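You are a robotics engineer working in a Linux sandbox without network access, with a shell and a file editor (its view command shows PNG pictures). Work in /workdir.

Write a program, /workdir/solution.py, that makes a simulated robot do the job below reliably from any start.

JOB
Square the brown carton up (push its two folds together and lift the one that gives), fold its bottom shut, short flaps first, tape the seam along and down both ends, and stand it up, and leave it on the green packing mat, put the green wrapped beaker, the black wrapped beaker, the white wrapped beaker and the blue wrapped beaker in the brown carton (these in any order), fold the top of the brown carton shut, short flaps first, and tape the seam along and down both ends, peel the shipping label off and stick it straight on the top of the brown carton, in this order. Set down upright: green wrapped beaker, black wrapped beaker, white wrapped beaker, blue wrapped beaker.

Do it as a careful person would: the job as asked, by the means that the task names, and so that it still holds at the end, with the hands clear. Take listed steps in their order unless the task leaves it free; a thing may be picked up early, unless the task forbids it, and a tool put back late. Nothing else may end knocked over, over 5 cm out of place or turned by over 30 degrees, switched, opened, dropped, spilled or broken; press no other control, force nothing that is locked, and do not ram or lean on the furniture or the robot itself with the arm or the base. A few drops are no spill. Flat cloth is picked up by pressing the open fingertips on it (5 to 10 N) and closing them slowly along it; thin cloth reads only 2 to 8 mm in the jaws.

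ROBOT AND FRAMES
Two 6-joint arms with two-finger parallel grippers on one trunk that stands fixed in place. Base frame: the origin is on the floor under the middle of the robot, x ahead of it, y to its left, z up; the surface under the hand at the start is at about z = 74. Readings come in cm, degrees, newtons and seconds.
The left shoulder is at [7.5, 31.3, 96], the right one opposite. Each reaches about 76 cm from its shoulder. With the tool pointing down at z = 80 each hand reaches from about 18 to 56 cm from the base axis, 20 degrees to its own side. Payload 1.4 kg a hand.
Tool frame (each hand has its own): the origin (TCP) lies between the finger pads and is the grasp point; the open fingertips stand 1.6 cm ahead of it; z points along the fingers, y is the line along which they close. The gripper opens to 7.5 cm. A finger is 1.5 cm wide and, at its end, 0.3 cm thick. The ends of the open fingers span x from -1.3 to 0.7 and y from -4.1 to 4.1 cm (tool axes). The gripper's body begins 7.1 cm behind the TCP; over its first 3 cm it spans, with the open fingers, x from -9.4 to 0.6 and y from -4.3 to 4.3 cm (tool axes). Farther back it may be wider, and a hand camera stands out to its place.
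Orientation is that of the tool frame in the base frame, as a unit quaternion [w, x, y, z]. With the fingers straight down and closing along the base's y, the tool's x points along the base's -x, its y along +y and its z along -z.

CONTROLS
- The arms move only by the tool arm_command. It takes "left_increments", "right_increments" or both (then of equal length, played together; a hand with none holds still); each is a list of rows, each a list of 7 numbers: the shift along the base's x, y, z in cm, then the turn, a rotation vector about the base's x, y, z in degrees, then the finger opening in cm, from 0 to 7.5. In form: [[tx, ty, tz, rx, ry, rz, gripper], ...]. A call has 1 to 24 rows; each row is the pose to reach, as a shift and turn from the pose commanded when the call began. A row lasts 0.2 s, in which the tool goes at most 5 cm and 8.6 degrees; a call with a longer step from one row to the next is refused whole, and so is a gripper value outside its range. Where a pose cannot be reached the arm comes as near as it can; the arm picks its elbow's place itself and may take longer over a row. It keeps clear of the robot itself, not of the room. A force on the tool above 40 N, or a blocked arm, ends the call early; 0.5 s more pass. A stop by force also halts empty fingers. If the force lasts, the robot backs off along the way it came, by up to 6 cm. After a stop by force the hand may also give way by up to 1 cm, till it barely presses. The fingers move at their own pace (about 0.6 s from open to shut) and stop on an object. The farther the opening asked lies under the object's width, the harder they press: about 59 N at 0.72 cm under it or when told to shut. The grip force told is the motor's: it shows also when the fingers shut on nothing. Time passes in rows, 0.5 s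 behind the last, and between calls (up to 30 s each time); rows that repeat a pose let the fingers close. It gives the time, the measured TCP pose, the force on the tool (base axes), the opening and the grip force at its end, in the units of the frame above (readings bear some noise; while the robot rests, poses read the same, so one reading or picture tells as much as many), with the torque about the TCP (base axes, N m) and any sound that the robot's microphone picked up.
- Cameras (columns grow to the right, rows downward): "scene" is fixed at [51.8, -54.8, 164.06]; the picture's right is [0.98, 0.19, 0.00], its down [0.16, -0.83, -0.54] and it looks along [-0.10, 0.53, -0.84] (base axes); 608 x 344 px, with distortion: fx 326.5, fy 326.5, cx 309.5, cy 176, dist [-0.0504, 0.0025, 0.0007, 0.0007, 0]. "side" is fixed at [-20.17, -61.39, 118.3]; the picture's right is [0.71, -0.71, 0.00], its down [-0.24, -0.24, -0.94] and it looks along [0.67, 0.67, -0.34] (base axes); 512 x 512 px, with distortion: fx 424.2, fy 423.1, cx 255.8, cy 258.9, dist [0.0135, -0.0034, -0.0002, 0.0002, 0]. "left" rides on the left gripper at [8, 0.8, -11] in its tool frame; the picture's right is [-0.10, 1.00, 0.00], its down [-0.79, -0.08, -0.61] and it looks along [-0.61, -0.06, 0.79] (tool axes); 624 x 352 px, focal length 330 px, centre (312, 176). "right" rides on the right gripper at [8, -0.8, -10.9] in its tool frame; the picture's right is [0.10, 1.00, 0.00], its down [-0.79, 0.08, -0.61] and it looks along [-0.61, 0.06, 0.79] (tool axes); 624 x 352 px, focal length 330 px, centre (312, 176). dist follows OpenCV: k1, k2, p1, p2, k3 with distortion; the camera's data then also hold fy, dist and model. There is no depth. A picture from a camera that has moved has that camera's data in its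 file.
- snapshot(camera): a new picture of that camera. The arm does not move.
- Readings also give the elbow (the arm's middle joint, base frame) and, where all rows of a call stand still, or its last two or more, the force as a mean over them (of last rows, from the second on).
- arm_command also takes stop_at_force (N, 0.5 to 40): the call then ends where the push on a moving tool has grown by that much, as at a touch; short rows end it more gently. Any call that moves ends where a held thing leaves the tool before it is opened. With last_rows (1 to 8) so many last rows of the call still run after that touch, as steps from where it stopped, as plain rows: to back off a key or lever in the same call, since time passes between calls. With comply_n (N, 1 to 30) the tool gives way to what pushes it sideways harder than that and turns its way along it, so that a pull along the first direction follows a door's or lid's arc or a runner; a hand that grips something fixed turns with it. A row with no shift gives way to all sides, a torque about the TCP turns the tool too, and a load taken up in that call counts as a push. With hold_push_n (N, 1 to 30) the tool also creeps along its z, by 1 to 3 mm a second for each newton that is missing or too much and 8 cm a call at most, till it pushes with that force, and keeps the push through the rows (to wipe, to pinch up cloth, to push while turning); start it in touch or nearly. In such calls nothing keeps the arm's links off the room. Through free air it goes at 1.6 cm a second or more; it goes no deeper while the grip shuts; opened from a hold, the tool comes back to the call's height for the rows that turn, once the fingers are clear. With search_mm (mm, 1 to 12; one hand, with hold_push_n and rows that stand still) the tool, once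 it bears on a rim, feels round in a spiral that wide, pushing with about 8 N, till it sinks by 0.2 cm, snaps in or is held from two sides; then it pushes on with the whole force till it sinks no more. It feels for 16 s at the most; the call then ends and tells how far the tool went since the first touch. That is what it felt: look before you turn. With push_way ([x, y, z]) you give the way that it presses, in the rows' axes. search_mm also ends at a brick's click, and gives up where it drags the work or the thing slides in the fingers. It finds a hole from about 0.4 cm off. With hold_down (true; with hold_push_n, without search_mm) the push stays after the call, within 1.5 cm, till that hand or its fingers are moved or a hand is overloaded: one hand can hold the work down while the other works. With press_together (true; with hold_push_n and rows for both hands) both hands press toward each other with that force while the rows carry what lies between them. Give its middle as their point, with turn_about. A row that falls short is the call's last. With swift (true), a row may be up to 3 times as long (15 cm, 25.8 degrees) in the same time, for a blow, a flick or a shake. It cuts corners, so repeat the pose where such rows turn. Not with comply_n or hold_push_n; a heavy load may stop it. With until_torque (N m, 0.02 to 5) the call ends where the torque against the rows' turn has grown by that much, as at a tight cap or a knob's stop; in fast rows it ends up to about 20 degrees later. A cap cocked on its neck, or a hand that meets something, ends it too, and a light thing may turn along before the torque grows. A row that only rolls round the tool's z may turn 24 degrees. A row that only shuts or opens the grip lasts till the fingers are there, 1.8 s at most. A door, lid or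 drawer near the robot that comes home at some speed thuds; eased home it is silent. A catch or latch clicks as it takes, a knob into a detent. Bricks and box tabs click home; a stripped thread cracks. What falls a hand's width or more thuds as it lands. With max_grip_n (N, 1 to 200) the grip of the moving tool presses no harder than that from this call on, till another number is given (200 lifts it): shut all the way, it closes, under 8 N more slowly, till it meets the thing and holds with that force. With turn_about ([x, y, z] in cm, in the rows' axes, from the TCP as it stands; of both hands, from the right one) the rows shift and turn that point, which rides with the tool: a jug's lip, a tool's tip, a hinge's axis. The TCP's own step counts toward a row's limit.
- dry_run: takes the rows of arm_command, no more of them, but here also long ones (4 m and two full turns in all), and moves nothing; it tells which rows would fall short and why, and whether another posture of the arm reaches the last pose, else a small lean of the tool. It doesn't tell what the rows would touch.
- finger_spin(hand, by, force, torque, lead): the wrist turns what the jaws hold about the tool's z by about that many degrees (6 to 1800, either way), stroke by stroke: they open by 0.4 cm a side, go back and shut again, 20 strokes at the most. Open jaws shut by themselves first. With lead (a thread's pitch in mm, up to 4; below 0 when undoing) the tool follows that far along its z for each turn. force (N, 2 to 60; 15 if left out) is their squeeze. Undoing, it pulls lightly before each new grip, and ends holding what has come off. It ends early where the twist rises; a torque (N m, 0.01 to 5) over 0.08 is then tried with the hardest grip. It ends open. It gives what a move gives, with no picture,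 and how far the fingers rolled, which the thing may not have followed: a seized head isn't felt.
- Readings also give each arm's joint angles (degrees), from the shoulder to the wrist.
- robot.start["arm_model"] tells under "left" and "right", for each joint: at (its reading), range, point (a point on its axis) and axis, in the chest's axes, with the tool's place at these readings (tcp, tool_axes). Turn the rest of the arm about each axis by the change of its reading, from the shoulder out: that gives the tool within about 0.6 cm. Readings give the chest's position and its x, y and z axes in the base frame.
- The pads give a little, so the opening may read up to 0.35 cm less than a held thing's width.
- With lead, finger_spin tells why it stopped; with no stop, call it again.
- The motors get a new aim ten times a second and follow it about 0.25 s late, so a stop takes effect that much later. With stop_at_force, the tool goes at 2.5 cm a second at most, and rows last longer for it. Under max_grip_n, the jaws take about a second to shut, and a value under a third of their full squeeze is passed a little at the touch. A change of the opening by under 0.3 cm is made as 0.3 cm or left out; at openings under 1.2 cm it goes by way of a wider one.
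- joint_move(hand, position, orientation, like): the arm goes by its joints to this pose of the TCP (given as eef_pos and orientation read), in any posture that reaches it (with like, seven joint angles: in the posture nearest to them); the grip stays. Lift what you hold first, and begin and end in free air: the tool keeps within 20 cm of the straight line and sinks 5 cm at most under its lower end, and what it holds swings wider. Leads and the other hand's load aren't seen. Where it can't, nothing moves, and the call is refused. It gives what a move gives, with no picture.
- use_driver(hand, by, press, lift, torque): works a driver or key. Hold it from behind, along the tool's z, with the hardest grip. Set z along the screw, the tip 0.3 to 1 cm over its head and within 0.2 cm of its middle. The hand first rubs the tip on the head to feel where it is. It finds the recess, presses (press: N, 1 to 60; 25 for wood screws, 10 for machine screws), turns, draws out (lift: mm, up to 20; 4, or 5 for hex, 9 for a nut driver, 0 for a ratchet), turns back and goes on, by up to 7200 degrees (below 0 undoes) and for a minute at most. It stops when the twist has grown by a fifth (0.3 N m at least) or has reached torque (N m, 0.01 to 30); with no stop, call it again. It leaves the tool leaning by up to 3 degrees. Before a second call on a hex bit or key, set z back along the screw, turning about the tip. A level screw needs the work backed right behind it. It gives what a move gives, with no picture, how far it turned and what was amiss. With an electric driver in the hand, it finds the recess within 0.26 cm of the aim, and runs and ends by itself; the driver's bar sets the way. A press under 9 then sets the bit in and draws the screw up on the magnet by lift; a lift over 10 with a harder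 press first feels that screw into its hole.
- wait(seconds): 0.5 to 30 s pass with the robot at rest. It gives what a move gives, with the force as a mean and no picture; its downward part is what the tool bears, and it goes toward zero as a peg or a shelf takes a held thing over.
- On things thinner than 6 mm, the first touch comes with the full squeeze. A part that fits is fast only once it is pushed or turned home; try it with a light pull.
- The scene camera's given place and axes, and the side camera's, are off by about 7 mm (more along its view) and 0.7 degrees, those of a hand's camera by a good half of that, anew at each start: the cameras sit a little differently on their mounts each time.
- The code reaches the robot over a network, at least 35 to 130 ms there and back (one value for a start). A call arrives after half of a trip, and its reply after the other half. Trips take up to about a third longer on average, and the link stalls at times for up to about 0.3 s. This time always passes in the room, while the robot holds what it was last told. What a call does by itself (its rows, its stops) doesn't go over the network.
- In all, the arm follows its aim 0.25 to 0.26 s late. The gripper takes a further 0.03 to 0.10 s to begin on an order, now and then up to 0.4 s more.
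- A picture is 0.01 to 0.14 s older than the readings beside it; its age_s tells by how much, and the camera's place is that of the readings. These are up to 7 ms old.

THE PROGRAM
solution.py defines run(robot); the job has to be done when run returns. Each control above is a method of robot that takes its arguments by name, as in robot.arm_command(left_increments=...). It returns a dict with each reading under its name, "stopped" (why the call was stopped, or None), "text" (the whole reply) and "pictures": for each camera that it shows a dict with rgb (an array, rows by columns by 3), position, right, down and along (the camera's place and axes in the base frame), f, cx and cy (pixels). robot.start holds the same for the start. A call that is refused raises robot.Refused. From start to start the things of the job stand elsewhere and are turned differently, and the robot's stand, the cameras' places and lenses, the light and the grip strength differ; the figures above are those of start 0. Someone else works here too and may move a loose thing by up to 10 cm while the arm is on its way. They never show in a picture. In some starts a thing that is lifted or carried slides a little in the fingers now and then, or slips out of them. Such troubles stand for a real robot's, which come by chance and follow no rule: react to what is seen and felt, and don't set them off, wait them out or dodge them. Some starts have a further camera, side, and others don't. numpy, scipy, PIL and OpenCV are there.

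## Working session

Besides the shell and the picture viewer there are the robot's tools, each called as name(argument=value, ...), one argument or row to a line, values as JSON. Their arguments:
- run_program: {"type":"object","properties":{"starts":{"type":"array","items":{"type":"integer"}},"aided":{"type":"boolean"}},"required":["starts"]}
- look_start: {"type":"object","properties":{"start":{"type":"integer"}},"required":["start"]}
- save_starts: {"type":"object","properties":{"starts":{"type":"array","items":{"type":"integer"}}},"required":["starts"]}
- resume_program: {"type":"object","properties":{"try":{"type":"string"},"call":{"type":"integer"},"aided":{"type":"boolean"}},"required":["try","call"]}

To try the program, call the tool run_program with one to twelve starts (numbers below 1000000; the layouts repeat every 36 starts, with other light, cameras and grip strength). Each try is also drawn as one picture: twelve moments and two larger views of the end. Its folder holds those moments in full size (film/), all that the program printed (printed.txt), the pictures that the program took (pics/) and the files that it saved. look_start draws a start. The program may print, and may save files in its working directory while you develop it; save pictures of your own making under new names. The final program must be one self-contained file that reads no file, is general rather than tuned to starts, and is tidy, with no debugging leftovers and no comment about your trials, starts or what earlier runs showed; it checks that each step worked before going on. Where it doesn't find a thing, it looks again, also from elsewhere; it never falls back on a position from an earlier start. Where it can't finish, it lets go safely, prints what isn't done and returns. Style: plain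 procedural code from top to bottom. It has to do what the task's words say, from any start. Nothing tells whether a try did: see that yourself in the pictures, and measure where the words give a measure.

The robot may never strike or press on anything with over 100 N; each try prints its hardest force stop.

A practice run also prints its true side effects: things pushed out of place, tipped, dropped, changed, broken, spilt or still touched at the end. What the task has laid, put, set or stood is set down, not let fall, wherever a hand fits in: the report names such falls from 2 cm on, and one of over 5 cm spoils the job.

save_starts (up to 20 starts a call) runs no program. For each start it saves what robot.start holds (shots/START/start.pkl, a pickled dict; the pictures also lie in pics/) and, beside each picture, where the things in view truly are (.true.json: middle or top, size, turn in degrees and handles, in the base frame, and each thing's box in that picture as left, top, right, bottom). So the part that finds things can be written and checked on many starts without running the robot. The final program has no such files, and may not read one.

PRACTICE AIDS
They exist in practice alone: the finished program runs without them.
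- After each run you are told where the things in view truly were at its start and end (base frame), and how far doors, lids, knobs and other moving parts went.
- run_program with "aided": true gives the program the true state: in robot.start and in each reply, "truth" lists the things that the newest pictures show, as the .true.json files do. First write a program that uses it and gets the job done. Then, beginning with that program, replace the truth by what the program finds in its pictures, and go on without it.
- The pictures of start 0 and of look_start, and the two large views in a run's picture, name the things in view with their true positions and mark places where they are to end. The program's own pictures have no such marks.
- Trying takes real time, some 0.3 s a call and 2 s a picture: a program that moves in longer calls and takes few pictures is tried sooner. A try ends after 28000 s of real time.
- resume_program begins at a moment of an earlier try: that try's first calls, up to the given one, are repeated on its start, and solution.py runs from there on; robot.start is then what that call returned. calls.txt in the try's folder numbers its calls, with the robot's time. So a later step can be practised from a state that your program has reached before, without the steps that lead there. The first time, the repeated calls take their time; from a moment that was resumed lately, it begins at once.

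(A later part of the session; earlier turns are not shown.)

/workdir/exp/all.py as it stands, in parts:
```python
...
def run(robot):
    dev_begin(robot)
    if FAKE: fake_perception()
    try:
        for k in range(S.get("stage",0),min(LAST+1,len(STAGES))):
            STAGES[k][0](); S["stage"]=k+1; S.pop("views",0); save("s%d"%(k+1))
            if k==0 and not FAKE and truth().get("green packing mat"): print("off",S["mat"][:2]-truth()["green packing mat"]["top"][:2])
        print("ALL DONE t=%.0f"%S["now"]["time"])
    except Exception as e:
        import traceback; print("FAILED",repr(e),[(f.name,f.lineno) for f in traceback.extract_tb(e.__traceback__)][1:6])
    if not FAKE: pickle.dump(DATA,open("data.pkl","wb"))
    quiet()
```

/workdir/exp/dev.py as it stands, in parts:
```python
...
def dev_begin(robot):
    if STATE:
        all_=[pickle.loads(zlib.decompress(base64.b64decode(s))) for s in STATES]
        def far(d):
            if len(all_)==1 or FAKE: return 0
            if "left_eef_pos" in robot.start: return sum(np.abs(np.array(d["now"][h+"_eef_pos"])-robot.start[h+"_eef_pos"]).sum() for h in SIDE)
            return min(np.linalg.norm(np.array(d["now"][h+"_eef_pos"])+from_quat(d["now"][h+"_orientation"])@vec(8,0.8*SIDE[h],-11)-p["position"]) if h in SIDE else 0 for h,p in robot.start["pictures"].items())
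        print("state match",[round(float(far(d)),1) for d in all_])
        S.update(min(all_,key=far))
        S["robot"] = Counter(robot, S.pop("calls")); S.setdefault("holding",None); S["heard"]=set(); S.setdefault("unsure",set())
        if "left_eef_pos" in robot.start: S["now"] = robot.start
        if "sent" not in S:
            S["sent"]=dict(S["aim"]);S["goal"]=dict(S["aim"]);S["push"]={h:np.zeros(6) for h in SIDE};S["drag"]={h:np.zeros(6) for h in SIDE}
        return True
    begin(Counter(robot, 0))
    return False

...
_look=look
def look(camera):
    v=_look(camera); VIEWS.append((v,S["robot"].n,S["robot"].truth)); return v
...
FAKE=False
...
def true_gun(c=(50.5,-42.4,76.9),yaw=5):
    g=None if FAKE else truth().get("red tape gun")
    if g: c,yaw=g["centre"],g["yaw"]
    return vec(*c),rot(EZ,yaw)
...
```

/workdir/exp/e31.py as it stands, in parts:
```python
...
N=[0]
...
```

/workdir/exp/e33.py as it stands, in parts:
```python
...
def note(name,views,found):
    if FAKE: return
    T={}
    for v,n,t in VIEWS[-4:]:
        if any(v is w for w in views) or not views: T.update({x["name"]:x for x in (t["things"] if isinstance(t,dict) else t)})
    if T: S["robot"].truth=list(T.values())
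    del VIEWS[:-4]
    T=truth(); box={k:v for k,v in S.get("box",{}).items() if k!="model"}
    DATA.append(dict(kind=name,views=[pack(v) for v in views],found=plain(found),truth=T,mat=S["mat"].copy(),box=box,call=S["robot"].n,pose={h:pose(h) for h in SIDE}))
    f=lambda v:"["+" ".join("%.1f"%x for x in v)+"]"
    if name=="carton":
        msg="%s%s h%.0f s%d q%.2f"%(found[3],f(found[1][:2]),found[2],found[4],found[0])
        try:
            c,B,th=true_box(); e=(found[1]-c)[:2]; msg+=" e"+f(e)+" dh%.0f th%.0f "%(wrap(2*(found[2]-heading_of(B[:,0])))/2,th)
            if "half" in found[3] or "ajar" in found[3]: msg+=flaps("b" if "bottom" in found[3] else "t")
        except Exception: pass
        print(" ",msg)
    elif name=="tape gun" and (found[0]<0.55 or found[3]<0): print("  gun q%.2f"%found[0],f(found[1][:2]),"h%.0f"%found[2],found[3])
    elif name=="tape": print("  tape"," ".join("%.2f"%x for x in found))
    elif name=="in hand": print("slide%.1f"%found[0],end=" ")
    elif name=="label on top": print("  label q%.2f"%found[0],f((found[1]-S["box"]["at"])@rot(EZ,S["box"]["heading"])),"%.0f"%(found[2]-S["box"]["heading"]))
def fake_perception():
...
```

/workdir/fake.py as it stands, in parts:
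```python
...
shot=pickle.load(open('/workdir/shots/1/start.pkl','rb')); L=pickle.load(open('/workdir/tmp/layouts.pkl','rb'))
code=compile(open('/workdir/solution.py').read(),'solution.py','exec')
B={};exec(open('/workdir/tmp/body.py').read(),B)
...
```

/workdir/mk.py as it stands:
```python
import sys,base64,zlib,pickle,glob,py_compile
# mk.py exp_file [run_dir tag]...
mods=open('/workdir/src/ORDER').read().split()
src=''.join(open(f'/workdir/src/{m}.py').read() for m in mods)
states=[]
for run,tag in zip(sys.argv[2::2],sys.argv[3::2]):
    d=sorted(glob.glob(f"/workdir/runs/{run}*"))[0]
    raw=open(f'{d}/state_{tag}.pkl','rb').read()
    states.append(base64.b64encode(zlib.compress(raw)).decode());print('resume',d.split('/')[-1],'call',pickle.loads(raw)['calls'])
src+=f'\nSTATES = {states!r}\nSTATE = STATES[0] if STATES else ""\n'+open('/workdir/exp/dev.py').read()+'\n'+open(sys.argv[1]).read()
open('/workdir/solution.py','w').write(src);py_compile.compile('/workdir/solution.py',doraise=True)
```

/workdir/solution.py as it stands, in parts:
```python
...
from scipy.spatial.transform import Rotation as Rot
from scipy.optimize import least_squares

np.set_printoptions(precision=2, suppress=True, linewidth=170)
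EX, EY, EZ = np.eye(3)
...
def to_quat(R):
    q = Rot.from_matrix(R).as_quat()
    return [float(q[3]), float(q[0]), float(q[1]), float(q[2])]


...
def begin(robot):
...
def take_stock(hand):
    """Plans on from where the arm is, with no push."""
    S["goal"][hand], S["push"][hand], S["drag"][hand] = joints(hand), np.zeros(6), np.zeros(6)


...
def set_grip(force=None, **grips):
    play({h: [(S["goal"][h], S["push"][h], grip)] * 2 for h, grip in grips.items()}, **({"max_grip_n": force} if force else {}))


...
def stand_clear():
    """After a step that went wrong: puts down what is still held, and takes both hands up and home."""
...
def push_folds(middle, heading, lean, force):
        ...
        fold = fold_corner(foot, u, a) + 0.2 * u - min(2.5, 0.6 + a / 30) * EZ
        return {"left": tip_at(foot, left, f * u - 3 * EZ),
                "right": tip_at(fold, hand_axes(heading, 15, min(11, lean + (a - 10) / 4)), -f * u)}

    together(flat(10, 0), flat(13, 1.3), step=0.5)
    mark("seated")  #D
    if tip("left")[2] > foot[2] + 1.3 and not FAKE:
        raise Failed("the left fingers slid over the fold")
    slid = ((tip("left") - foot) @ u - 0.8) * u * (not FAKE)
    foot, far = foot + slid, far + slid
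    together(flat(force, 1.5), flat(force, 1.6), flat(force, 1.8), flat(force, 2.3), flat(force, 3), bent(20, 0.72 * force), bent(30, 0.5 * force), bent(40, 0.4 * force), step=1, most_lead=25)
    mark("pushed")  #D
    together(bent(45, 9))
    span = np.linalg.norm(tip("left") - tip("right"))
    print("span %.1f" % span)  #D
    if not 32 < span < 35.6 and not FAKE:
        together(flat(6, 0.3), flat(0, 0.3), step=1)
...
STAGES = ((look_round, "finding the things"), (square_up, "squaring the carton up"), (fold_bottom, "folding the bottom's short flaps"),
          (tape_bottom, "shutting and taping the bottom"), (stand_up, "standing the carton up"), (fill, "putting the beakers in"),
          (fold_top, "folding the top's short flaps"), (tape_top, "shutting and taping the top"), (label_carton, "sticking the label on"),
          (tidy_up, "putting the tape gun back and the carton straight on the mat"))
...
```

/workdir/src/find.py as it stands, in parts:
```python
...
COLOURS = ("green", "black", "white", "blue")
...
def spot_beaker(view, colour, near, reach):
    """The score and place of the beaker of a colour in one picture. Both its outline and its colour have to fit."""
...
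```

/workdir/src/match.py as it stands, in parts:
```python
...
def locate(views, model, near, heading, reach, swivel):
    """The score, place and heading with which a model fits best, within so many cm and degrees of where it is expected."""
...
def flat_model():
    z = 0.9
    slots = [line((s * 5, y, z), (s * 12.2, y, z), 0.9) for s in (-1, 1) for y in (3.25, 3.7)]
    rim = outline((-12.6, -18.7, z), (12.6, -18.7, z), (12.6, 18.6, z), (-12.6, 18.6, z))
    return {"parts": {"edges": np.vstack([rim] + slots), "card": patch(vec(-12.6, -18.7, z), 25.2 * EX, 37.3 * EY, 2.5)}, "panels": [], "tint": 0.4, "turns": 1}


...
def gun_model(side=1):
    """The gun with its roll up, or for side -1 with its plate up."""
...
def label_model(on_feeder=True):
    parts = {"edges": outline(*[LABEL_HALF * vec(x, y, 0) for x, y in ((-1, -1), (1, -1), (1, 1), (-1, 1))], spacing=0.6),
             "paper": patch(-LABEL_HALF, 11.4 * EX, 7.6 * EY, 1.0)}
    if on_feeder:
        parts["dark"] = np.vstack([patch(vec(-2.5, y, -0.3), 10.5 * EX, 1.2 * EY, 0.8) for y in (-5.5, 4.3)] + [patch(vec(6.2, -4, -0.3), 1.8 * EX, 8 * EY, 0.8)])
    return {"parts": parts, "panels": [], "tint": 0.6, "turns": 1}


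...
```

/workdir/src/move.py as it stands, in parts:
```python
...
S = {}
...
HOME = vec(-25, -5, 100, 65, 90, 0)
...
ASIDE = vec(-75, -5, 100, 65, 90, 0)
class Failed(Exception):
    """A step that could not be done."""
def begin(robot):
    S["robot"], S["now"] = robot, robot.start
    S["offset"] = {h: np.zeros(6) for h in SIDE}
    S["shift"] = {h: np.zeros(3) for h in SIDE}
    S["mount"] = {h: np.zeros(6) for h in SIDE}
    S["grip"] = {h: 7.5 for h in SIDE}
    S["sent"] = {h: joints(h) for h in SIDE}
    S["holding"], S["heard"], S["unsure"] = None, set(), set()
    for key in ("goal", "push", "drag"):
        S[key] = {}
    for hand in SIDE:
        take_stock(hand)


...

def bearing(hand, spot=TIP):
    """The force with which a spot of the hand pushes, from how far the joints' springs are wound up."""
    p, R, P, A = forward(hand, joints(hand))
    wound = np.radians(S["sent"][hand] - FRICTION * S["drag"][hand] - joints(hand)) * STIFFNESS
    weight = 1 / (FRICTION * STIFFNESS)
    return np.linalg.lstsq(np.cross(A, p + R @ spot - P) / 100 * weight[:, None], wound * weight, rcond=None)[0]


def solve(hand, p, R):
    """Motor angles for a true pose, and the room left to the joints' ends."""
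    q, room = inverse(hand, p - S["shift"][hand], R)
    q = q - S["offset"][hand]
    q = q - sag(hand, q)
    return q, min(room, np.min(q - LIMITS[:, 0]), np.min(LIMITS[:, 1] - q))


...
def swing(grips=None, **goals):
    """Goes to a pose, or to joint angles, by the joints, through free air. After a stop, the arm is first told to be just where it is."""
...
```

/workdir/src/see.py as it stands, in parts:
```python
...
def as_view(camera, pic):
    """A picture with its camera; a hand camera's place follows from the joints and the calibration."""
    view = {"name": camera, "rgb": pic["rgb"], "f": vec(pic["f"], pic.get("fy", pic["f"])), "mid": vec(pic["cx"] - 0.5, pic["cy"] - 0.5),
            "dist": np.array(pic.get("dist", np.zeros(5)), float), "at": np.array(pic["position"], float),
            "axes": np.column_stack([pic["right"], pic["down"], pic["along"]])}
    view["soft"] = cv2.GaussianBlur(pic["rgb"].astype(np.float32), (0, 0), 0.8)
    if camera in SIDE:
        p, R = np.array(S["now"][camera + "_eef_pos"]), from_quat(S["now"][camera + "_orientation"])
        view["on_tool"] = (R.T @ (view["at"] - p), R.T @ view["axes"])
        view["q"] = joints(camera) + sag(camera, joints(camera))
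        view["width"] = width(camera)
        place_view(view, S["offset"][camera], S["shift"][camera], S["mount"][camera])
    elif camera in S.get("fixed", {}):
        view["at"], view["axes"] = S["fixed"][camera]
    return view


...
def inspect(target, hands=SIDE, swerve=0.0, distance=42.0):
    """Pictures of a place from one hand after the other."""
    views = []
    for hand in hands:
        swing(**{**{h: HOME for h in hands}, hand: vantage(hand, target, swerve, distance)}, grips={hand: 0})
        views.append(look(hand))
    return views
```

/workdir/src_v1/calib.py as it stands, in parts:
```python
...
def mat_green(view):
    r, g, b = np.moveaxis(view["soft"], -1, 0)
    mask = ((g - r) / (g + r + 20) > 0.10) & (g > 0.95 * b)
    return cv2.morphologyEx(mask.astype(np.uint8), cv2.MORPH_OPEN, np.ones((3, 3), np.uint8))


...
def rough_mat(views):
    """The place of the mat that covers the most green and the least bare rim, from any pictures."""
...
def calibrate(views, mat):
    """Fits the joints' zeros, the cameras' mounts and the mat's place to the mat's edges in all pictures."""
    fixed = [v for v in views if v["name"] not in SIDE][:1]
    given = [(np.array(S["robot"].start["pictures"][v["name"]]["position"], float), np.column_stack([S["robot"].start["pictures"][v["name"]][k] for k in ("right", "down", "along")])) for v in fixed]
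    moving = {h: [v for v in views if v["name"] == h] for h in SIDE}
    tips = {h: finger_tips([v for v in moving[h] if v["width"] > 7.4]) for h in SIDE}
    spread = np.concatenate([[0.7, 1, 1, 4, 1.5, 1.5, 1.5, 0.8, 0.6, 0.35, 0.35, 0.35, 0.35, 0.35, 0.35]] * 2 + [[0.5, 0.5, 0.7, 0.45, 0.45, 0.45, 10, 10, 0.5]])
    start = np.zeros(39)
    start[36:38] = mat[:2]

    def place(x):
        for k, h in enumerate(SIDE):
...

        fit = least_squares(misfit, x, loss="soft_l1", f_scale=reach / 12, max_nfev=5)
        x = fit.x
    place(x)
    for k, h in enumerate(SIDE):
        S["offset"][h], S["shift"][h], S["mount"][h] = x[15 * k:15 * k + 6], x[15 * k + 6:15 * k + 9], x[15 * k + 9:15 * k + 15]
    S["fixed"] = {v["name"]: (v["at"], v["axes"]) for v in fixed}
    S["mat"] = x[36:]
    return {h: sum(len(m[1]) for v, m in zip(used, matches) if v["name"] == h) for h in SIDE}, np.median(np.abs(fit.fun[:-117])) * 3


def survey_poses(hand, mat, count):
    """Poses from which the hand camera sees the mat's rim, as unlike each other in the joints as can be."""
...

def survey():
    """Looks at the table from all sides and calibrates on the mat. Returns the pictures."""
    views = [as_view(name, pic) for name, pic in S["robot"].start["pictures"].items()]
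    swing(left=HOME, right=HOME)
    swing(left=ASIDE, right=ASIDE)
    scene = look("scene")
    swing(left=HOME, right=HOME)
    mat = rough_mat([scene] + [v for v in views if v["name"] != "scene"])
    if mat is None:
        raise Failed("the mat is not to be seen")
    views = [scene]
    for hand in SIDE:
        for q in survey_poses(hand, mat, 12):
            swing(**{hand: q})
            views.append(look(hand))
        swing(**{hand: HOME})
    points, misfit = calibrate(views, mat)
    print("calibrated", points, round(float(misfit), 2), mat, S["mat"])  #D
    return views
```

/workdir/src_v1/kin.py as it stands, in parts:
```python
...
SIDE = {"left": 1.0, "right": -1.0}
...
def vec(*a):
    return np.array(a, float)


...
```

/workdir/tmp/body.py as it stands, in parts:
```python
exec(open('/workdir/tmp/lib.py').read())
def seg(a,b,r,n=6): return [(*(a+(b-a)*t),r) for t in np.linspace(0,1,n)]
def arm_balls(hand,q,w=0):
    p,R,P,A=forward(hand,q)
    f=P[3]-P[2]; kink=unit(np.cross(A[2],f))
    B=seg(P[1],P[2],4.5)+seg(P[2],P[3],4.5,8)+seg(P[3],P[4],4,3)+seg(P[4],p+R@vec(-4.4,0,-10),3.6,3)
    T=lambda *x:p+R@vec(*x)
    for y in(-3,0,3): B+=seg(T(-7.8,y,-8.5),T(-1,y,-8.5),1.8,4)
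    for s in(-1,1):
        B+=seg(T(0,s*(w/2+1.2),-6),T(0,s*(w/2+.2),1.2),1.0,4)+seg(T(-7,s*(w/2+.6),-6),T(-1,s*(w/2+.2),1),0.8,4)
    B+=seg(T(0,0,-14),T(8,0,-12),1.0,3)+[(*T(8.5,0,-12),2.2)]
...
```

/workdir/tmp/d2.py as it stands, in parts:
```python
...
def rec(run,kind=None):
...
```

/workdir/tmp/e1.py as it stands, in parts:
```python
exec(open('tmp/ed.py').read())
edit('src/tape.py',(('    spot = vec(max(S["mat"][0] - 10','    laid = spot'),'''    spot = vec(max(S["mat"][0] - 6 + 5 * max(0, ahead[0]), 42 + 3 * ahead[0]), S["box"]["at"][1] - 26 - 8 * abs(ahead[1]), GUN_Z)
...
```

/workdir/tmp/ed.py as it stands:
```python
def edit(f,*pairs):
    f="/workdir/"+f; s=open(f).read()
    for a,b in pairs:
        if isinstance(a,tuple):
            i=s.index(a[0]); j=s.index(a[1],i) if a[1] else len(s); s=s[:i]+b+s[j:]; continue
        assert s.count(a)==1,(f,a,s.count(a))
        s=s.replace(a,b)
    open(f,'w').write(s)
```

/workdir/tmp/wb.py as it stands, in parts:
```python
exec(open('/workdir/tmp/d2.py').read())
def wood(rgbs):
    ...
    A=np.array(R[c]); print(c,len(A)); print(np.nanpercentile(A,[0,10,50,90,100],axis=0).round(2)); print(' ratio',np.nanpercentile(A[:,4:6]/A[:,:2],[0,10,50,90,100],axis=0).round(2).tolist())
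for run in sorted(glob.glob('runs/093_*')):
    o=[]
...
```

```bash
cd /workdir && cat tmp/t1.py | head -20; python3 - <<'E'
exec(open('tmp/ed.py').read())
edit('src/see.py',
("""    view["soft"] = cv2.GaussianBlur(pic["rgb"].astype(np.float32), (0, 0), 0.8)
""","""    view["soft"] = cv2.GaussianBlur(pic["rgb"].astype(np.float32), (0, 0), 0.8) * S["gains"].get(camera, 1)
"""),
("""def look(camera):""",'''def balance(views):
    """Takes each camera's colour cast out of these pictures and all later ones, by the tint of wood and card."""
    for camera in {view["name"] for view in views}:
        own = [view for view in views if view["name"] == camera]
        r, g, b = np.vstack([view["soft"][::4, ::4].reshape(-1, 3) for view in own]).T + 1
        warm = (r > 1.05 * g) & (r < 1.7 * g) & (g > 1.17 * b) & (g < 2 * b) & (g > 70) & (r < 250)
        if warm.mean() > 0.05:
            gains = np.float32([1.19 / np.median((r / g)[warm]), 1, 0.69 / np.median((b / g)[warm])])
            S["gains"][camera] = S["gains"].get(camera, 1) * gains
            for view in own:
                view["soft"] *= gains


def look(camera):'''))
edit('src/move.py',("""    for key in ("goal", "push", "drag"):""","""    for key in ("goal", "push", "drag", "gains"):"""),
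(('def bearing(hand','def solve(hand'),''))
edit('src/calib.py',("/ (g + r + 20) > 0.10)","/ (g + r + 20) > 0.085)"),
(('def survey():','    return views'),'''def survey():
    """Looks at the table from all sides and calibrates on the mat, again if too little of its rim was matched."""
    views = [as_view(name, pic) for name, pic in S["robot"].start["pictures"].items() if name != "scene"]
    swing(left=HOME, right=HOME)
    swing(left=ASIDE, right=ASIDE)
    scene = look("scene")
    swing(left=HOME, right=HOME)
    balance(views + [scene])
    for _ in range(3):
        mat = rough_mat([scene] + views)
        views = []
        for hand in SIDE:
            for q in survey_poses(hand, vec(45, -15) if mat is None else mat, 12):
                swing(**{hand: q})
                views.append(look(hand))
            swing(**{hand: HOME})
        balance(views)
        if mat is not None:
            points, misfit = calibrate([scene] + views, mat)
            print("calibrated", points, round(float(misfit), 2), mat, S["mat"], S["gains"])  #D
            if points > 200 and misfit < 1.0 or FAKE:
                return
    raise Failed("the mat is not to be seen well enough")
XXX'''),
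('''    return {h: sum(len(m[1]) for v, m in zip(used, matches) if v["name"] == h) for h in SIDE}, np''','''    return min(sum(len(m[1]) for v, m in zip(used, matches) if v["name"] == h) for h in SIDE), np'''),
('''    """Fits the joints' zeros, the cameras' mounts and the mat's place to the mat's edges in all pictures."""''',
'''    """Fits the joints' zeros, the cameras' mounts and the mat's place to the mat's edges in all pictures.

    Returns how many points of the rim the poorer hand camera gave, and the usual misfit in pixels."""'''))
E
tail -8 src/calib.py; grep -n "def solve" -B4 src/move.py; grep -n "survey\|calibrate" fake.py exp/dev.py | cut -c1-200
```

```text
exec(open('/workdir/tmp/data.py').read())
import time
UP,SHUT=(0,0,0,0),(90,)*4
SH={"lying":(90,UP,UP),"bottom open":(180,UP,UP),"bottom half":(180,(88,88,0,0),UP),"bottom shut":(180,SHUT,UP),"on its side":(270,SHUT,UP),"top open":(0,SHUT,UP),"top half":(0,SHUT,(88,70,50,0)),"shut":(0,SHUT,SHUT)}
def draw(v,model,place,h):
    im=cv2.resize(v["rgb"],None,fx=1.5,fy=1.5,interpolation=cv2.INTER_CUBIC); R=rot(EZ,h); p=model["parts"]["edges"][:,:3]
    p=p[in_sight(p,(v["at"]-place)@R,model["panels"])]
    for x,y in project(v,place+p@R.T): cv2.circle(im,(int(np.clip(1.5*x+0.75,-9,2000)),int(np.clip(1.5*y+0.75,-9,2000))),1,(0,255,255),-1)
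    return im
def wall(x):
    T=x["truth"]; return T["right wall"]["now"] if "right wall" in T else T["left wall"]["now"] if "left wall" in T else 180-T["back wall"]["now"]
if __name__=="__main__":
  out={}
  for x in load(sys.argv[1].split(","),sys.argv[2].split(",") if len(sys.argv)>2 else ["flat","gun","label"]+list(SH)):
    k=x["kind"]; S["mat"]=x["mat"]; t=time.time(); m=x["mat"]
    if k=="flat": r=locate(x["views"],flat_model(),vec(m[0],m[1]-3,MAT_Z),0,15,180); tr=x["true"]
    elif k=="gun": r=locate(x["views"],gun_model(),x["near"],30,14,90); tr=(x["true"][0],rotvec(x["true"][1])[2])
    elif k=="label": r=locate(x["views"],label_model(),vec(m[0]+13,m[1]+34,LABEL_Z),0,16,60); tr=x["true"]
    else: r=locate(x["views"],carton_model(*SH[k]),vec(*x["near"][:2],MAT_Z),x["heading"],11,30); tr=x["true"]
    e=np.append((r[1]-tr[0]-x["off"])[:2],wrap(r[2]-tr[1]-m[2]))
        balance(views)
        if mat is not None:
            points, misfit = calibrate([scene] + views, mat)
            print("calibrated", points, round(float(misfit), 2), mat, S["mat"], S["gains"])  #D
            if points > 200 and misfit < 1.0 or FAKE:
                return
    raise Failed("the mat is not to be seen well enough")
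XXX    return views
81-    """The waypoint that has a spot of the hand, the shut fingertips unless told otherwise, at a point, pushing with a force."""
82-    return point - R @ spot, R, np.append(force, np.cross(R @ spot, force) / 100), opening
83-
84-
85:def solve(hand, p, R):
fake.py:61:        G['survey']=lambda:G['S'].update(mat=np.array([*L[lay]['green packing mat']['top'][:2],0.]))
```

```bash
cd /workdir && python3 - <<'E'
exec(open('tmp/ed.py').read())
edit('src/calib.py',("XXX    return views\n",""),("    for _ in range(3):\n        mat = rough_mat","    for tries in range(3):\n        mat = rough_mat"),("points > 200 and misfit < 1.0 or FAKE:","points > 300 - 100 * tries and misfit < 0.8 + 0.3 * tries:"))
edit('exp/dev.py',('S.setdefault("holding",None);','S.setdefault("holding",None); S.setdefault("gains",{});'))
E
cat tmp/data.py | head -20; cat > tmp/wb2.py <<'E'
exec(open('/workdir/tmp/d2.py').read())
def mk(f,c):
    rgb=cv2.imread(f)[...,::-1].copy(); return {"name":c,"rgb":rgb,"soft":cv2.GaussianBlur(rgb.astype(np.float32),(0,0),0.8)}
for d in sorted(glob.glob('runs/093_*'))+sorted(glob.glob('runs/089_*')):
    run=d[5:]; S["gains"]={}
    vs=[mk(f,h) for h in SIDE for f in sorted(glob.glob(f'{d}/pics/0*_{h}.png'))[1:13]]+[mk(sorted(glob.glob(f'{d}/pics/0*_scene.png'))[1],"scene")]
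    balance(vs); out=[run[2:]]; seen=set()
    for x in rec(run+"/../"+run+"$".replace("$",""),"^(beakers|label|tape gun|carton|label on top)$") if 0 else rec(run,"^(beakers|label|tape gun|carton|label on top)$"):
        if not x["tag"].startswith(run.replace("_start","s")+"#") or x["kind"] in seen: continue
        seen.add(x["kind"]); res=[]
        for use in (0,1):
            V=[{**v,"soft":v["soft"]*(S["gains"].get(v["name"],1) if use else 1)} for v in x["views"]]; f=x["found"]
            if x["kind"]=="beakers": res.append([spot_beaker(V[0],c,f[c][1],3)[0] for c in COLOURS])
            elif x["kind"]=="label": res.append([locate(V,label_model(),f[1],f[2],1,0)[0]])
            elif x["kind"]=="label on top": res.append([locate(V,label_model(False),f[1],f[2],1,0)[0]])
            elif x["kind"]=="tape gun": res.append([locate(V,gun_model(),f[1],f[2],1,0)[0]])
            else: res.append([locate(V,flat_model(),f[1],f[2],1,0)[0]])
        out.append(x["kind"][:1]+x["kind"][-1]+" "+" ".join("%.0f/%.0f"%(100*a,100*b) for a,b in zip(*res)))
    print(*out,flush=True)
E
python3 tmp/wb2.py
```

```text
exec(open('/workdir/tmp/lib.py').read())
import pickle,glob
def unpack(d):
    v=dict(d); v["rgb"]=cv2.imdecode(v.pop("png"),1); v["soft"]=cv2.GaussianBlur(v["rgb"].astype(np.float32),(0,0),0.8); return v
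def load(pats=("087","078"),kinds=None):
    for p in pats:
        for d in sorted(glob.glob(f"/workdir/runs/{p}*")):
            try: D=pickle.load(open(d+"/data.pkl","rb"))
            except Exception as e: continue
            for k,x in enumerate(D):
                if kinds and x["kind"] not in kinds: continue
                x=dict(x); x["views"]=[unpack(v) for v in x["views"]]; x["tag"]=d.split("/")[-1].replace("_start","s")+"#%d"%k
                m=x["truth"].get("green packing mat")
                x["off"]=np.append(x["mat"][:2]-np.array(m["top"][:2]),0) if m else np.zeros(3)
                yield x
def sheet(ims,cols,name="/workdir/tmp/m.png",scale=1.0):
    h=max(i.shape[0] for i in ims); w=max(i.shape[1] for i in ims)
    rows=-(-len(ims)//cols); out=np.zeros((rows*h,cols*w,3),np.uint8)
    for k,i in enumerate(ims): out[k//cols*h:k//cols*h+i.shape[0],k%cols*w:k%cols*w+i.shape[1]]=i
    if scale!=1: out=cv2.resize(out,None,fx=scale,fy=scale,interpolation=cv2.INTER_AREA)
3_start10 ll 88/86 bs 10/14 40/40 72/71 75/75 tn 61/61 cn 55/55
3_start11 ll 95/109 bs 49/55 49/49 24/21 32/34 tn 79/79 cn 62/62 lp 87/87
3_start12 ll 105/104 bs 71/71 9/9 21/21 61/61 tn 94/94 cn 52/52 lp 87/85
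3_start22 ll 102/101 bs 14/12 67/67 46/46 75/75 tn 86/87 cn 55/55 lp 90/88
3_start3 ll 68/67 bs 54/54 16/16 72/72 13/14 tn 59/59 cn 56/56 lp 84/85
3_start5 ll 83/83 bs 36/35 61/61 12/12 33/34 tn 77/77 cn 66/66 lp 84/84
3_start6 ll 103/102 bs 60/60 65/65 73/73 58/57 tn 76/77 cn 62/62 lp 87/85
3_start7 ll 73/79 bs 71/71 78/78 16/13 78/78 tn 56/56 cn 56/56 lp 85/85
3_start8 ll 102/101 bs 69/69 63/63 19/18 69/68 tn 54/54 cn 57/57
3_start9 ll 87/86 bs 71/71 55/55 22/22 63/63 tn 77/77 cn 57/57 lp 90/90
9_start13 ll 84/82 bs 70/73 11/11 78/78 83/78 tn 78/80 cn 51/52 lp 76/74
9_start15 ll 107/107 bs 47/45 73/73 29/29 57/57 tn 86/87 cn 57/57 lp 96/95
9_start2 ll 71/71 bs 74/73 69/69 20/21 77/74 tn 91/91 cn 58/58 lp 97/97
9_start22 ll 98/98 bs 13/13 71/71 46/46 73/69 tn 89/89 cn 55/55
9_start26 ll 97/96 bs 66/63 9/9 79/79 69/69 tn 73/70 cn 49/49 lp 92/93
9_start29 ll 91/91 bs 17/17 79/79 16/17 10/10 tn 69/69 cn 50/50 lp 90/90
9_start6 ll 104/104 bs 56/55 70/70 71/71 63/62 tn 77/77 cn 62/62
9_start9 ll 87/86 bs 73/73 51/51 20/22 68/68 tn 80/80 cn 57/57
```

```bash
cd /workdir && cat > src/head.py <<'E'
"""Squares up, tapes, fills, shuts and labels a carton with two arms. Lengths are in cm, angles in degrees, forces in N.

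The arms and cameras are first calibrated on the packing mat. Each step then finds its things by fitting models of them
to pictures, and is done again where the pictures or the readings show that it did not work."""
E
cat > src/main.py <<'E'


def let_go():
    """Sets down what is held and takes the hands away. If that cannot be done, the hands stop pushing and open where they are."""
    for _ in range(2):
        try:
            return stand_clear()
        except (Failed, S["robot"].Refused) as trouble:
            print("Hitch:", trouble)
    for hand in SIDE:
        take_stock(hand)
    try:
        set_grip(left=7.5, right=7.5)
    except (Failed, S["robot"].Refused) as trouble:
        print("Hitch:", trouble)


def run(robot):
    begin(robot)
    for done, (stage, _) in enumerate(STAGES):
        try:
            stage()
        except Exception as trouble:
            let_go()
            print("Stopped: %s." % trouble)
            print("Not done: %s." % "; ".join(words for _, words in STAGES[done:]))
            return
    print("The job is done.")
E
cat > fin.py <<'E'
import re,ast,py_compile
mods=['head']+open('/workdir/src/ORDER').read().split()+['main']
src=''.join(open(f'/workdir/src/{m}.py').read() for m in mods)
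src=''.join(l for l in src.splitlines(True) if not l.rstrip().endswith('#D') and not l.startswith('np.set_printoptions'))
for a in (' or FAKE',' and not FAKE',' * (not FAKE)'): src=src.replace(a,'')
src=re.sub(r'def to_quat.*?\n\n\n','',src,flags=re.S,count=1)
src=re.sub(r'\n{4,}','\n\n\n',src)
open('/workdir/solution.py','w').write(src); py_compile.compile('/workdir/solution.py',doraise=True)
tree=ast.parse(src); used={n.id for n in ast.walk(tree) if isinstance(n,ast.Name) and isinstance(n.ctx,ast.Load)}
top={n.name for n in tree.body if isinstance(n,(ast.FunctionDef,ast.ClassDef))}|{m.id for n in tree.body if isinstance(n,ast.Assign) for t in n.targets for m in ast.walk(t) if isinstance(m,ast.Name)}
import builtins
stored={n.id for n in ast.walk(tree) if isinstance(n,ast.Name) and not isinstance(n.ctx,ast.Load)}|{n.arg for n in ast.walk(tree) if isinstance(n,ast.arg)}|{n.name for n in ast.walk(tree) if isinstance(n,(ast.FunctionDef,ast.ClassDef,ast.ExceptHandler))}|{'np','re','cv2','Rot','least_squares'}|set(dir(builtins))
print(len(src.splitlines()),'lines; unused',sorted(top-used-{'run'}),'undefined',sorted(used-stored))
for f in ast.walk(tree):
    if isinstance(f,ast.FunctionDef):
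        ld={n.id for n in ast.walk(f) if isinstance(n,ast.Name) and isinstance(n.ctx,ast.Load)}
        un=({n.id for n in ast.walk(f) if isinstance(n,ast.Name) and isinstance(n.ctx,ast.Store)}|{a.arg for a in f.args.args})-ld-{'_'}
        if un: print(' unused in',f.name,un)
E
python3 mk.py exp/all.py && python3 fake.py 1 20 26 2>&1 | tail -4 | cut -c1-200; python3 fin.py; grep -n "FAKE\|DEBUG\|truth\|#D" solution.py
```

```text
1 [42.5 -5. ] 383 calls; leant: {'look_round/fb/inspect l': 10, 'tape_bottom/seal/place_carton/shift_carton r': 14, 'tape_bottom/seal/fold_long_flaps l': 12, 'stand_up/place_carton/shift_carton r': 14
20 [ 42.5 -25. ] 387 calls; leant: {'look_round/fb/inspect l': 10, 'tape_bottom/seal/place_carton/shift_carton r': 13, 'tape_bottom/seal/fold_long_flaps l': 11, 'tape_bottom/seal/hold_and_tape/hold_lo
26 [ 37.5 -15. ] 395 calls; leant: {'look_round/fb/inspect l': 10, 'tape_bottom/seal/place_carton/shift_carton r': 14, 'tape_bottom/seal/fold_long_flaps l': 12, 'stand_up/place_carton/shift_carton r':
2018 lines; unused [] undefined []
 unused in sag {'p'}
 unused in confirm {'turned'}
 unused in label_on_top {'middle'}
```

```bash
cd /workdir; python3 mk.py exp/all.py
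```

```text
(no output)
```

run_program(
  starts=[108,122,124,125,126,127,129,131,132,133,135,136],
  aided=true,
)

```text
start 108: the program ran to its end; ended at 1493 s after 669 calls; force stops 0; side effects: none; picture: runs/101_start108/film.png
truly, at the start (base frame, cm): brown carton middle [45.6, -10.3, 74.4], turned -103.0 degrees; green packing mat top [42.5, -15.0, 74.2], turned -90.0 degrees; green wrapped beaker middle [32.6, 9.9, 77.6], turned 178.0 degrees; brown carton inside top [41.3, -9.3, 82.0], turned -103.0 degrees; black wrapped beaker middle [27.8, 25.4, 77.6], turned -72.0 degrees; white wrapped beaker middle [36.7, 29.8, 77.6], turned -124.0 degrees; blue wrapped beaker middle [44.7, 17.3, 77.6], turned -78.0 degrees; shipping label middle [53.5, 19.0, 81.5], turned -90.0 degrees; brown carton left bottom flap middle [38.1, -5.0, 75.0], turned to 0.0 degrees (shut 90.0, open 0.0); brown carton front bottom flap middle [37.0, -8.3, 74.4], turned to 0.0 degrees (shut 90.0, open 0.0); brown carton back bottom flap middle [33.6, -22.9, 75.3], turned to 0.0 degrees (shut 90.0, open 0.0); label feeder middle [56.1, 19.0, 77.7], turned -90.0 degrees; brown carton left wall middle [46.4, -6.9, 75.0], turned to 2.0 degrees (shut 90.0, open 0.0); brown carton back wall middle [42.3, -24.9, 75.3], turned to 178.0 degrees (shut 90.0, open 0.0); brown carton left top flap middle [54.7, -8.8, 75.0], turned to 0.0 degrees (shut 90.0, open 0.0); brown carton front top flap middle [54.3, -12.3, 74.4], turned to 0.0 degrees (shut 90.0, open 0.0)
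truly, at the end (base frame, cm): brown carton middle [52.2, -11.7, 79.4], turned -87.0 degrees; green packing mat top [42.5, -15.0, 74.2], turned -90.0 degrees; green wrapped beaker middle [48.0, -18.7, 78.5], turned 160.0 degrees; brown carton inside top [44.6, -12.1, 75.0], turned -87.0 degrees; black wrapped beaker middle [47.7, -12.0, 78.2], turned 160.0 degrees; white wrapped beaker middle [40.6, -12.8, 78.1], turned 162.0 degrees; blue wrapped beaker middle [41.1, -19.1, 78.5], turned -158.0 degrees; shipping label middle [47.0, -12.9, 84.7], turned -178.0 degrees; red tape gun middle [44.1, -48.5, 76.9], turned 10.0 degrees; brown carton right top flap middle [44.8, -19.6, 84.1], turned to 89.9 degrees (shut 90.0, open 0.0); brown carton right wall middle [45.1, -23.4, 79.4], turned to 88.6 degrees (shut 90.0, open 0.0); brown carton back top flap middle [40.7, -12.6, 84.5], turned to 90.2 degrees (shut 90.0, open 0.0); brown carton back wall middle [36.9, -12.8, 79.4], turned to 91.4 degrees (shut 90.0, open 0.0); brown carton front top flap middle [48.4, -11.9, 84.5], turned to 90.0 degrees (shut 90.0, open 0.0); label feeder middle [56.1, 19.0, 77.7], turned -90.0 degrees; brown carton back bottom flap middle [40.7, -12.6, 74.4], turned to 90.0 degrees (shut 90.0, open 0.0)
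truly, parts that move: brown carton left bottom flap turns from 90 (shut) to 0 (open) degrees: 0 at the start, 0 to 144 on the way, 89.7 at the end; brown carton front bottom flap turns from 90 (shut) to 0 (open) degrees: 0 at the start, 0 to 90.3 on the way, 90 at the end; brown carton back bottom flap turns from 90 (shut) to 0 (open) degrees: 0 at the start, 0 to 90.3 on the way, 90 at the end; brown carton left wall turns from 90 (shut) to 0 (open) degrees: 2 at the start, 2 to 135 on the way, 88.6 at the end; brown carton back wall turns from 90 (shut) to 0 (open) degrees: 178 at the start, 45 to 178 on the way, 91.4 at the end; brown carton left top flap turns from 90 (shut) to 0 (open) degrees: 0 at the start, 0 to 143.4 on the way, 89.9 at the end; brown carton front top flap turns from 90 (shut) to 0 (open) degrees: 0 at the start, -2.7 to 90.3 on the way, 90 at the end; brown carton back top flap turns from 90 (shut) to 0 (open) degrees: 0 at the start, 0 to 90.3 on the way, 90.2 at the end

start 122: the program ran to its end; ended at 1548 s after 707 calls; force stops 0; side effects: none; picture: runs/101_start122/film.png
truly, at the start (base frame, cm): brown carton middle [39.5, -7.0, 74.4], turned -77.0 degrees; green packing mat top [42.5, -10.0, 74.2], turned -90.0 degrees; green wrapped beaker middle [33.0, 19.9, 77.6], turned 0.0 degrees; brown carton inside top [35.2, -8.0, 82.0], turned -77.0 degrees; black wrapped beaker middle [28.9, 37.5, 77.6], turned 59.0 degrees; white wrapped beaker middle [42.1, 15.5, 77.6], turned -164.0 degrees; blue wrapped beaker middle [44.9, 24.4, 77.6], turned -152.0 degrees; shipping label middle [58.7, 23.5, 81.5], turned -105.0 degrees; brown carton left bottom flap middle [30.4, -5.5, 75.0], turned to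 0.0 degrees (shut 90.0, open 0.0); brown carton front bottom flap middle [30.8, -9.0, 74.4], turned to 0.0 degrees (shut 90.0, open 0.0); brown carton left wall middle [38.7, -3.6, 75.0], turned to 2.0 degrees (shut 90.0, open 0.0); brown carton back bottom flap middle [34.2, -23.6, 75.3], turned to 0.0 degrees (shut 90.0, open 0.0); brown carton left top flap middle [47.0, -1.6, 75.0], turned to 0.0 degrees (shut 90.0, open 0.0); brown carton front top flap middle [48.2, -5.0, 74.4], turned to 0.0 degrees (shut 90.0, open 0.0); brown carton back wall middle [42.9, -21.6, 75.3], turned to 178.0 degrees (shut 90.0, open 0.0); brown carton right bottom flap middle [35.4, -26.9, 74.6], turned to -0.0 degrees (shut 90.0, open 0.0)
truly, at the end (base frame, cm): brown carton middle [51.4, -11.2, 79.4], turned -86.0 degrees; green packing mat top [42.5, -10.0, 74.2], turned -90.0 degrees; green wrapped beaker middle [47.5, -18.2, 78.5], turned -38.0 degrees; brown carton inside top [43.8, -11.7, 75.0], turned -86.0 degrees; black wrapped beaker middle [39.9, -12.2, 78.1], turned -20.0 degrees; white wrapped beaker middle [47.1, -11.4, 78.2], turned -166.0 degrees; blue wrapped beaker middle [40.2, -18.9, 78.5], turned 158.0 degrees; shipping label middle [46.5, -12.4, 84.7], turned -176.0 degrees; red tape gun middle [42.7, -46.2, 76.9], turned 20.0 degrees; brown carton right top flap middle [44.2, -19.2, 84.1], turned to 89.9 degrees (shut 90.0, open 0.0); brown carton right wall middle [44.5, -23.0, 79.4], turned to 88.5 degrees (shut 90.0, open 0.0); brown carton back top flap middle [39.9, -12.3, 84.5], turned to 90.2 degrees (shut 90.0, open 0.0); brown carton back wall middle [36.1, -12.5, 79.4], turned to 91.5 degrees (shut 90.0, open 0.0); brown carton front top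 flap middle [47.6, -11.4, 84.5], turned to 90.2 degrees (shut 90.0, open 0.0); brown carton back bottom flap middle [39.9, -12.3, 74.4], turned to 90.0 degrees (shut 90.0, open 0.0); label feeder middle [61.2, 22.8, 77.7], turned -105.0 degrees
truly, parts that move: brown carton left bottom flap turns from 90 (shut) to 0 (open) degrees: 0 at the start, 0 to 144 on the way, 89.7 at the end; brown carton front bottom flap turns from 90 (shut) to 0 (open) degrees: 0 at the start, 0 to 90.3 on the way, 90 at the end; brown carton left wall turns from 90 (shut) to 0 (open) degrees: 2 at the start, 2 to 93.2 on the way, 88.5 at the end; brown carton back bottom flap turns from 90 (shut) to 0 (open) degrees: 0 at the start, 0 to 90.3 on the way, 90 at the end; brown carton left top flap turns from 90 (shut) to 0 (open) degrees: 0 at the start, 0 to 144 on the way, 89.9 at the end; brown carton front top flap turns from 90 (shut) to 0 (open) degrees: 0 at the start, -4.3 to 90.3 on the way, 90.2 at the end; brown carton back wall turns from 90 (shut) to 0 (open) degrees: 178 at the start, 45 to 178 on the way, 91.5 at the end; brown carton right bottom flap turns from 90 (shut) to 0 (open) degrees: -0 at the start, -0 to 143 on the way, 89.7 at the end

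start 124: the program ran to its end; ended at 1694 s after 739 calls; force stops 0; side effects: none; picture: runs/101_start124/film.png
truly, at the start (base frame, cm): brown carton middle [45.5, -20.4, 74.4], turned -86.0 degrees; green packing mat top [52.5, -20.0, 74.2], turned -90.0 degrees; green wrapped beaker middle [55.0, 17.7, 77.6], turned 82.0 degrees; brown carton inside top [41.1, -20.7, 82.0], turned -86.0 degrees; black wrapped beaker middle [39.1, 8.5, 77.6], turned -105.0 degrees; white wrapped beaker middle [44.1, 26.4, 77.6], turned -166.0 degrees; blue wrapped beaker middle [55.1, 8.5, 77.6], turned -68.0 degrees; shipping label middle [66.6, 17.7, 81.5], turned -78.0 degrees; brown carton left bottom flap middle [36.8, -17.5, 75.0], turned to 0.0 degrees (shut 90.0, open 0.0); brown carton front bottom flap middle [36.7, -21.0, 74.4], turned to 0.0 degrees (shut 90.0, open 0.0); brown carton left wall middle [45.3, -16.9, 75.0], turned to 2.0 degrees (shut 90.0, open 0.0); brown carton back bottom flap middle [37.6, -36.0, 75.3], turned to 0.0 degrees (shut 90.0, open 0.0); brown carton left top flap middle [53.8, -16.4, 75.0], turned to 0.0 degrees (shut 90.0, open 0.0); brown carton front top flap middle [54.4, -19.9, 74.4], turned to 0.0 degrees (shut 90.0, open 0.0); brown carton back wall middle [46.5, -35.4, 75.3], turned to 178.0 degrees (shut 90.0, open 0.0); brown carton right bottom flap middle [38.3, -39.5, 74.6], turned to -0.0 degrees (shut 90.0, open 0.0)
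truly, at the end (base frame, cm): brown carton middle [56.0, -12.2, 79.4], turned -84.0 degrees; green packing mat top [52.5, -20.0, 74.2], turned -90.0 degrees; green wrapped beaker middle [51.5, -13.2, 78.1], turned 39.0 degrees; brown carton inside top [48.3, -13.0, 75.0], turned -84.0 degrees; black wrapped beaker middle [52.3, -19.8, 78.5], turned -118.0 degrees; white wrapped beaker middle [44.3, -13.8, 78.1], turned 135.0 degrees; blue wrapped beaker middle [45.0, -20.6, 78.5], turned -141.0 degrees; shipping label middle [51.7, -13.8, 84.7], turned -174.0 degrees; brown carton right top flap middle [49.0, -20.4, 84.1], turned to 89.8 degrees (shut 90.0, open 0.0); brown carton right wall middle [49.4, -24.2, 79.4], turned to 88.8 degrees (shut 90.0, open 0.0); brown carton back top flap middle [44.5, -13.6, 84.5], turned to 90.1 degrees (shut 90.0, open 0.0); red tape gun middle [51.9, -57.5, 76.9], turned 20.0 degrees; brown carton back wall middle [40.7, -14.0, 79.4], turned to 91.2 degrees (shut 90.0, open 0.0); brown carton front top flap middle [52.2, -12.6, 84.5], turned to 90.0 degrees (shut 90.0, open 0.0); brown carton back bottom flap middle [44.5, -13.6, 74.4], turned to 90.0 degrees (shut 90.0, open 0.0); brown carton left top flap middle [47.7, -5.8, 84.1], turned to 89.8 degrees (shut 90.0, open 0.0)
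truly, parts that move: brown carton left bottom flap turns from 90 (shut) to 0 (open) degrees: 0 at the start, 0 to 143.9 on the way, 89.7 at the end; brown carton front bottom flap turns from 90 (shut) to 0 (open) degrees: 0 at the start, -0.3 to 90.3 on the way, 90 at the end; brown carton left wall turns from 90 (shut) to 0 (open) degrees: 2 at the start, 2 to 92.6 on the way, 88.8 at the end; brown carton back bottom flap turns from 90 (shut) to 0 (open) degrees: 0 at the start, -1 to 90.3 on the way, 90 at the end; brown carton left top flap turns from 90 (shut) to 0 (open) degrees: 0 at the start, 0 to 143.3 on the way, 89.8 at the end; brown carton front top flap turns from 90 (shut) to 0 (open) degrees: 0 at the start, -1.5 to 90.3 on the way, 90 at the end; brown carton back wall turns from 90 (shut) to 0 (open) degrees: 178 at the start, 45 to 178 on the way, 91.2 at the end; brown carton right bottom flap turns from 90 (shut) to 0 (open) degrees: -0 at the start, -0 to 142.4 on the way, 89.9 at the end

start 125: the program ran to its end; ended at 1528 s after 696 calls; force stops 0; side effects: none; picture: runs/101_start125/film.png
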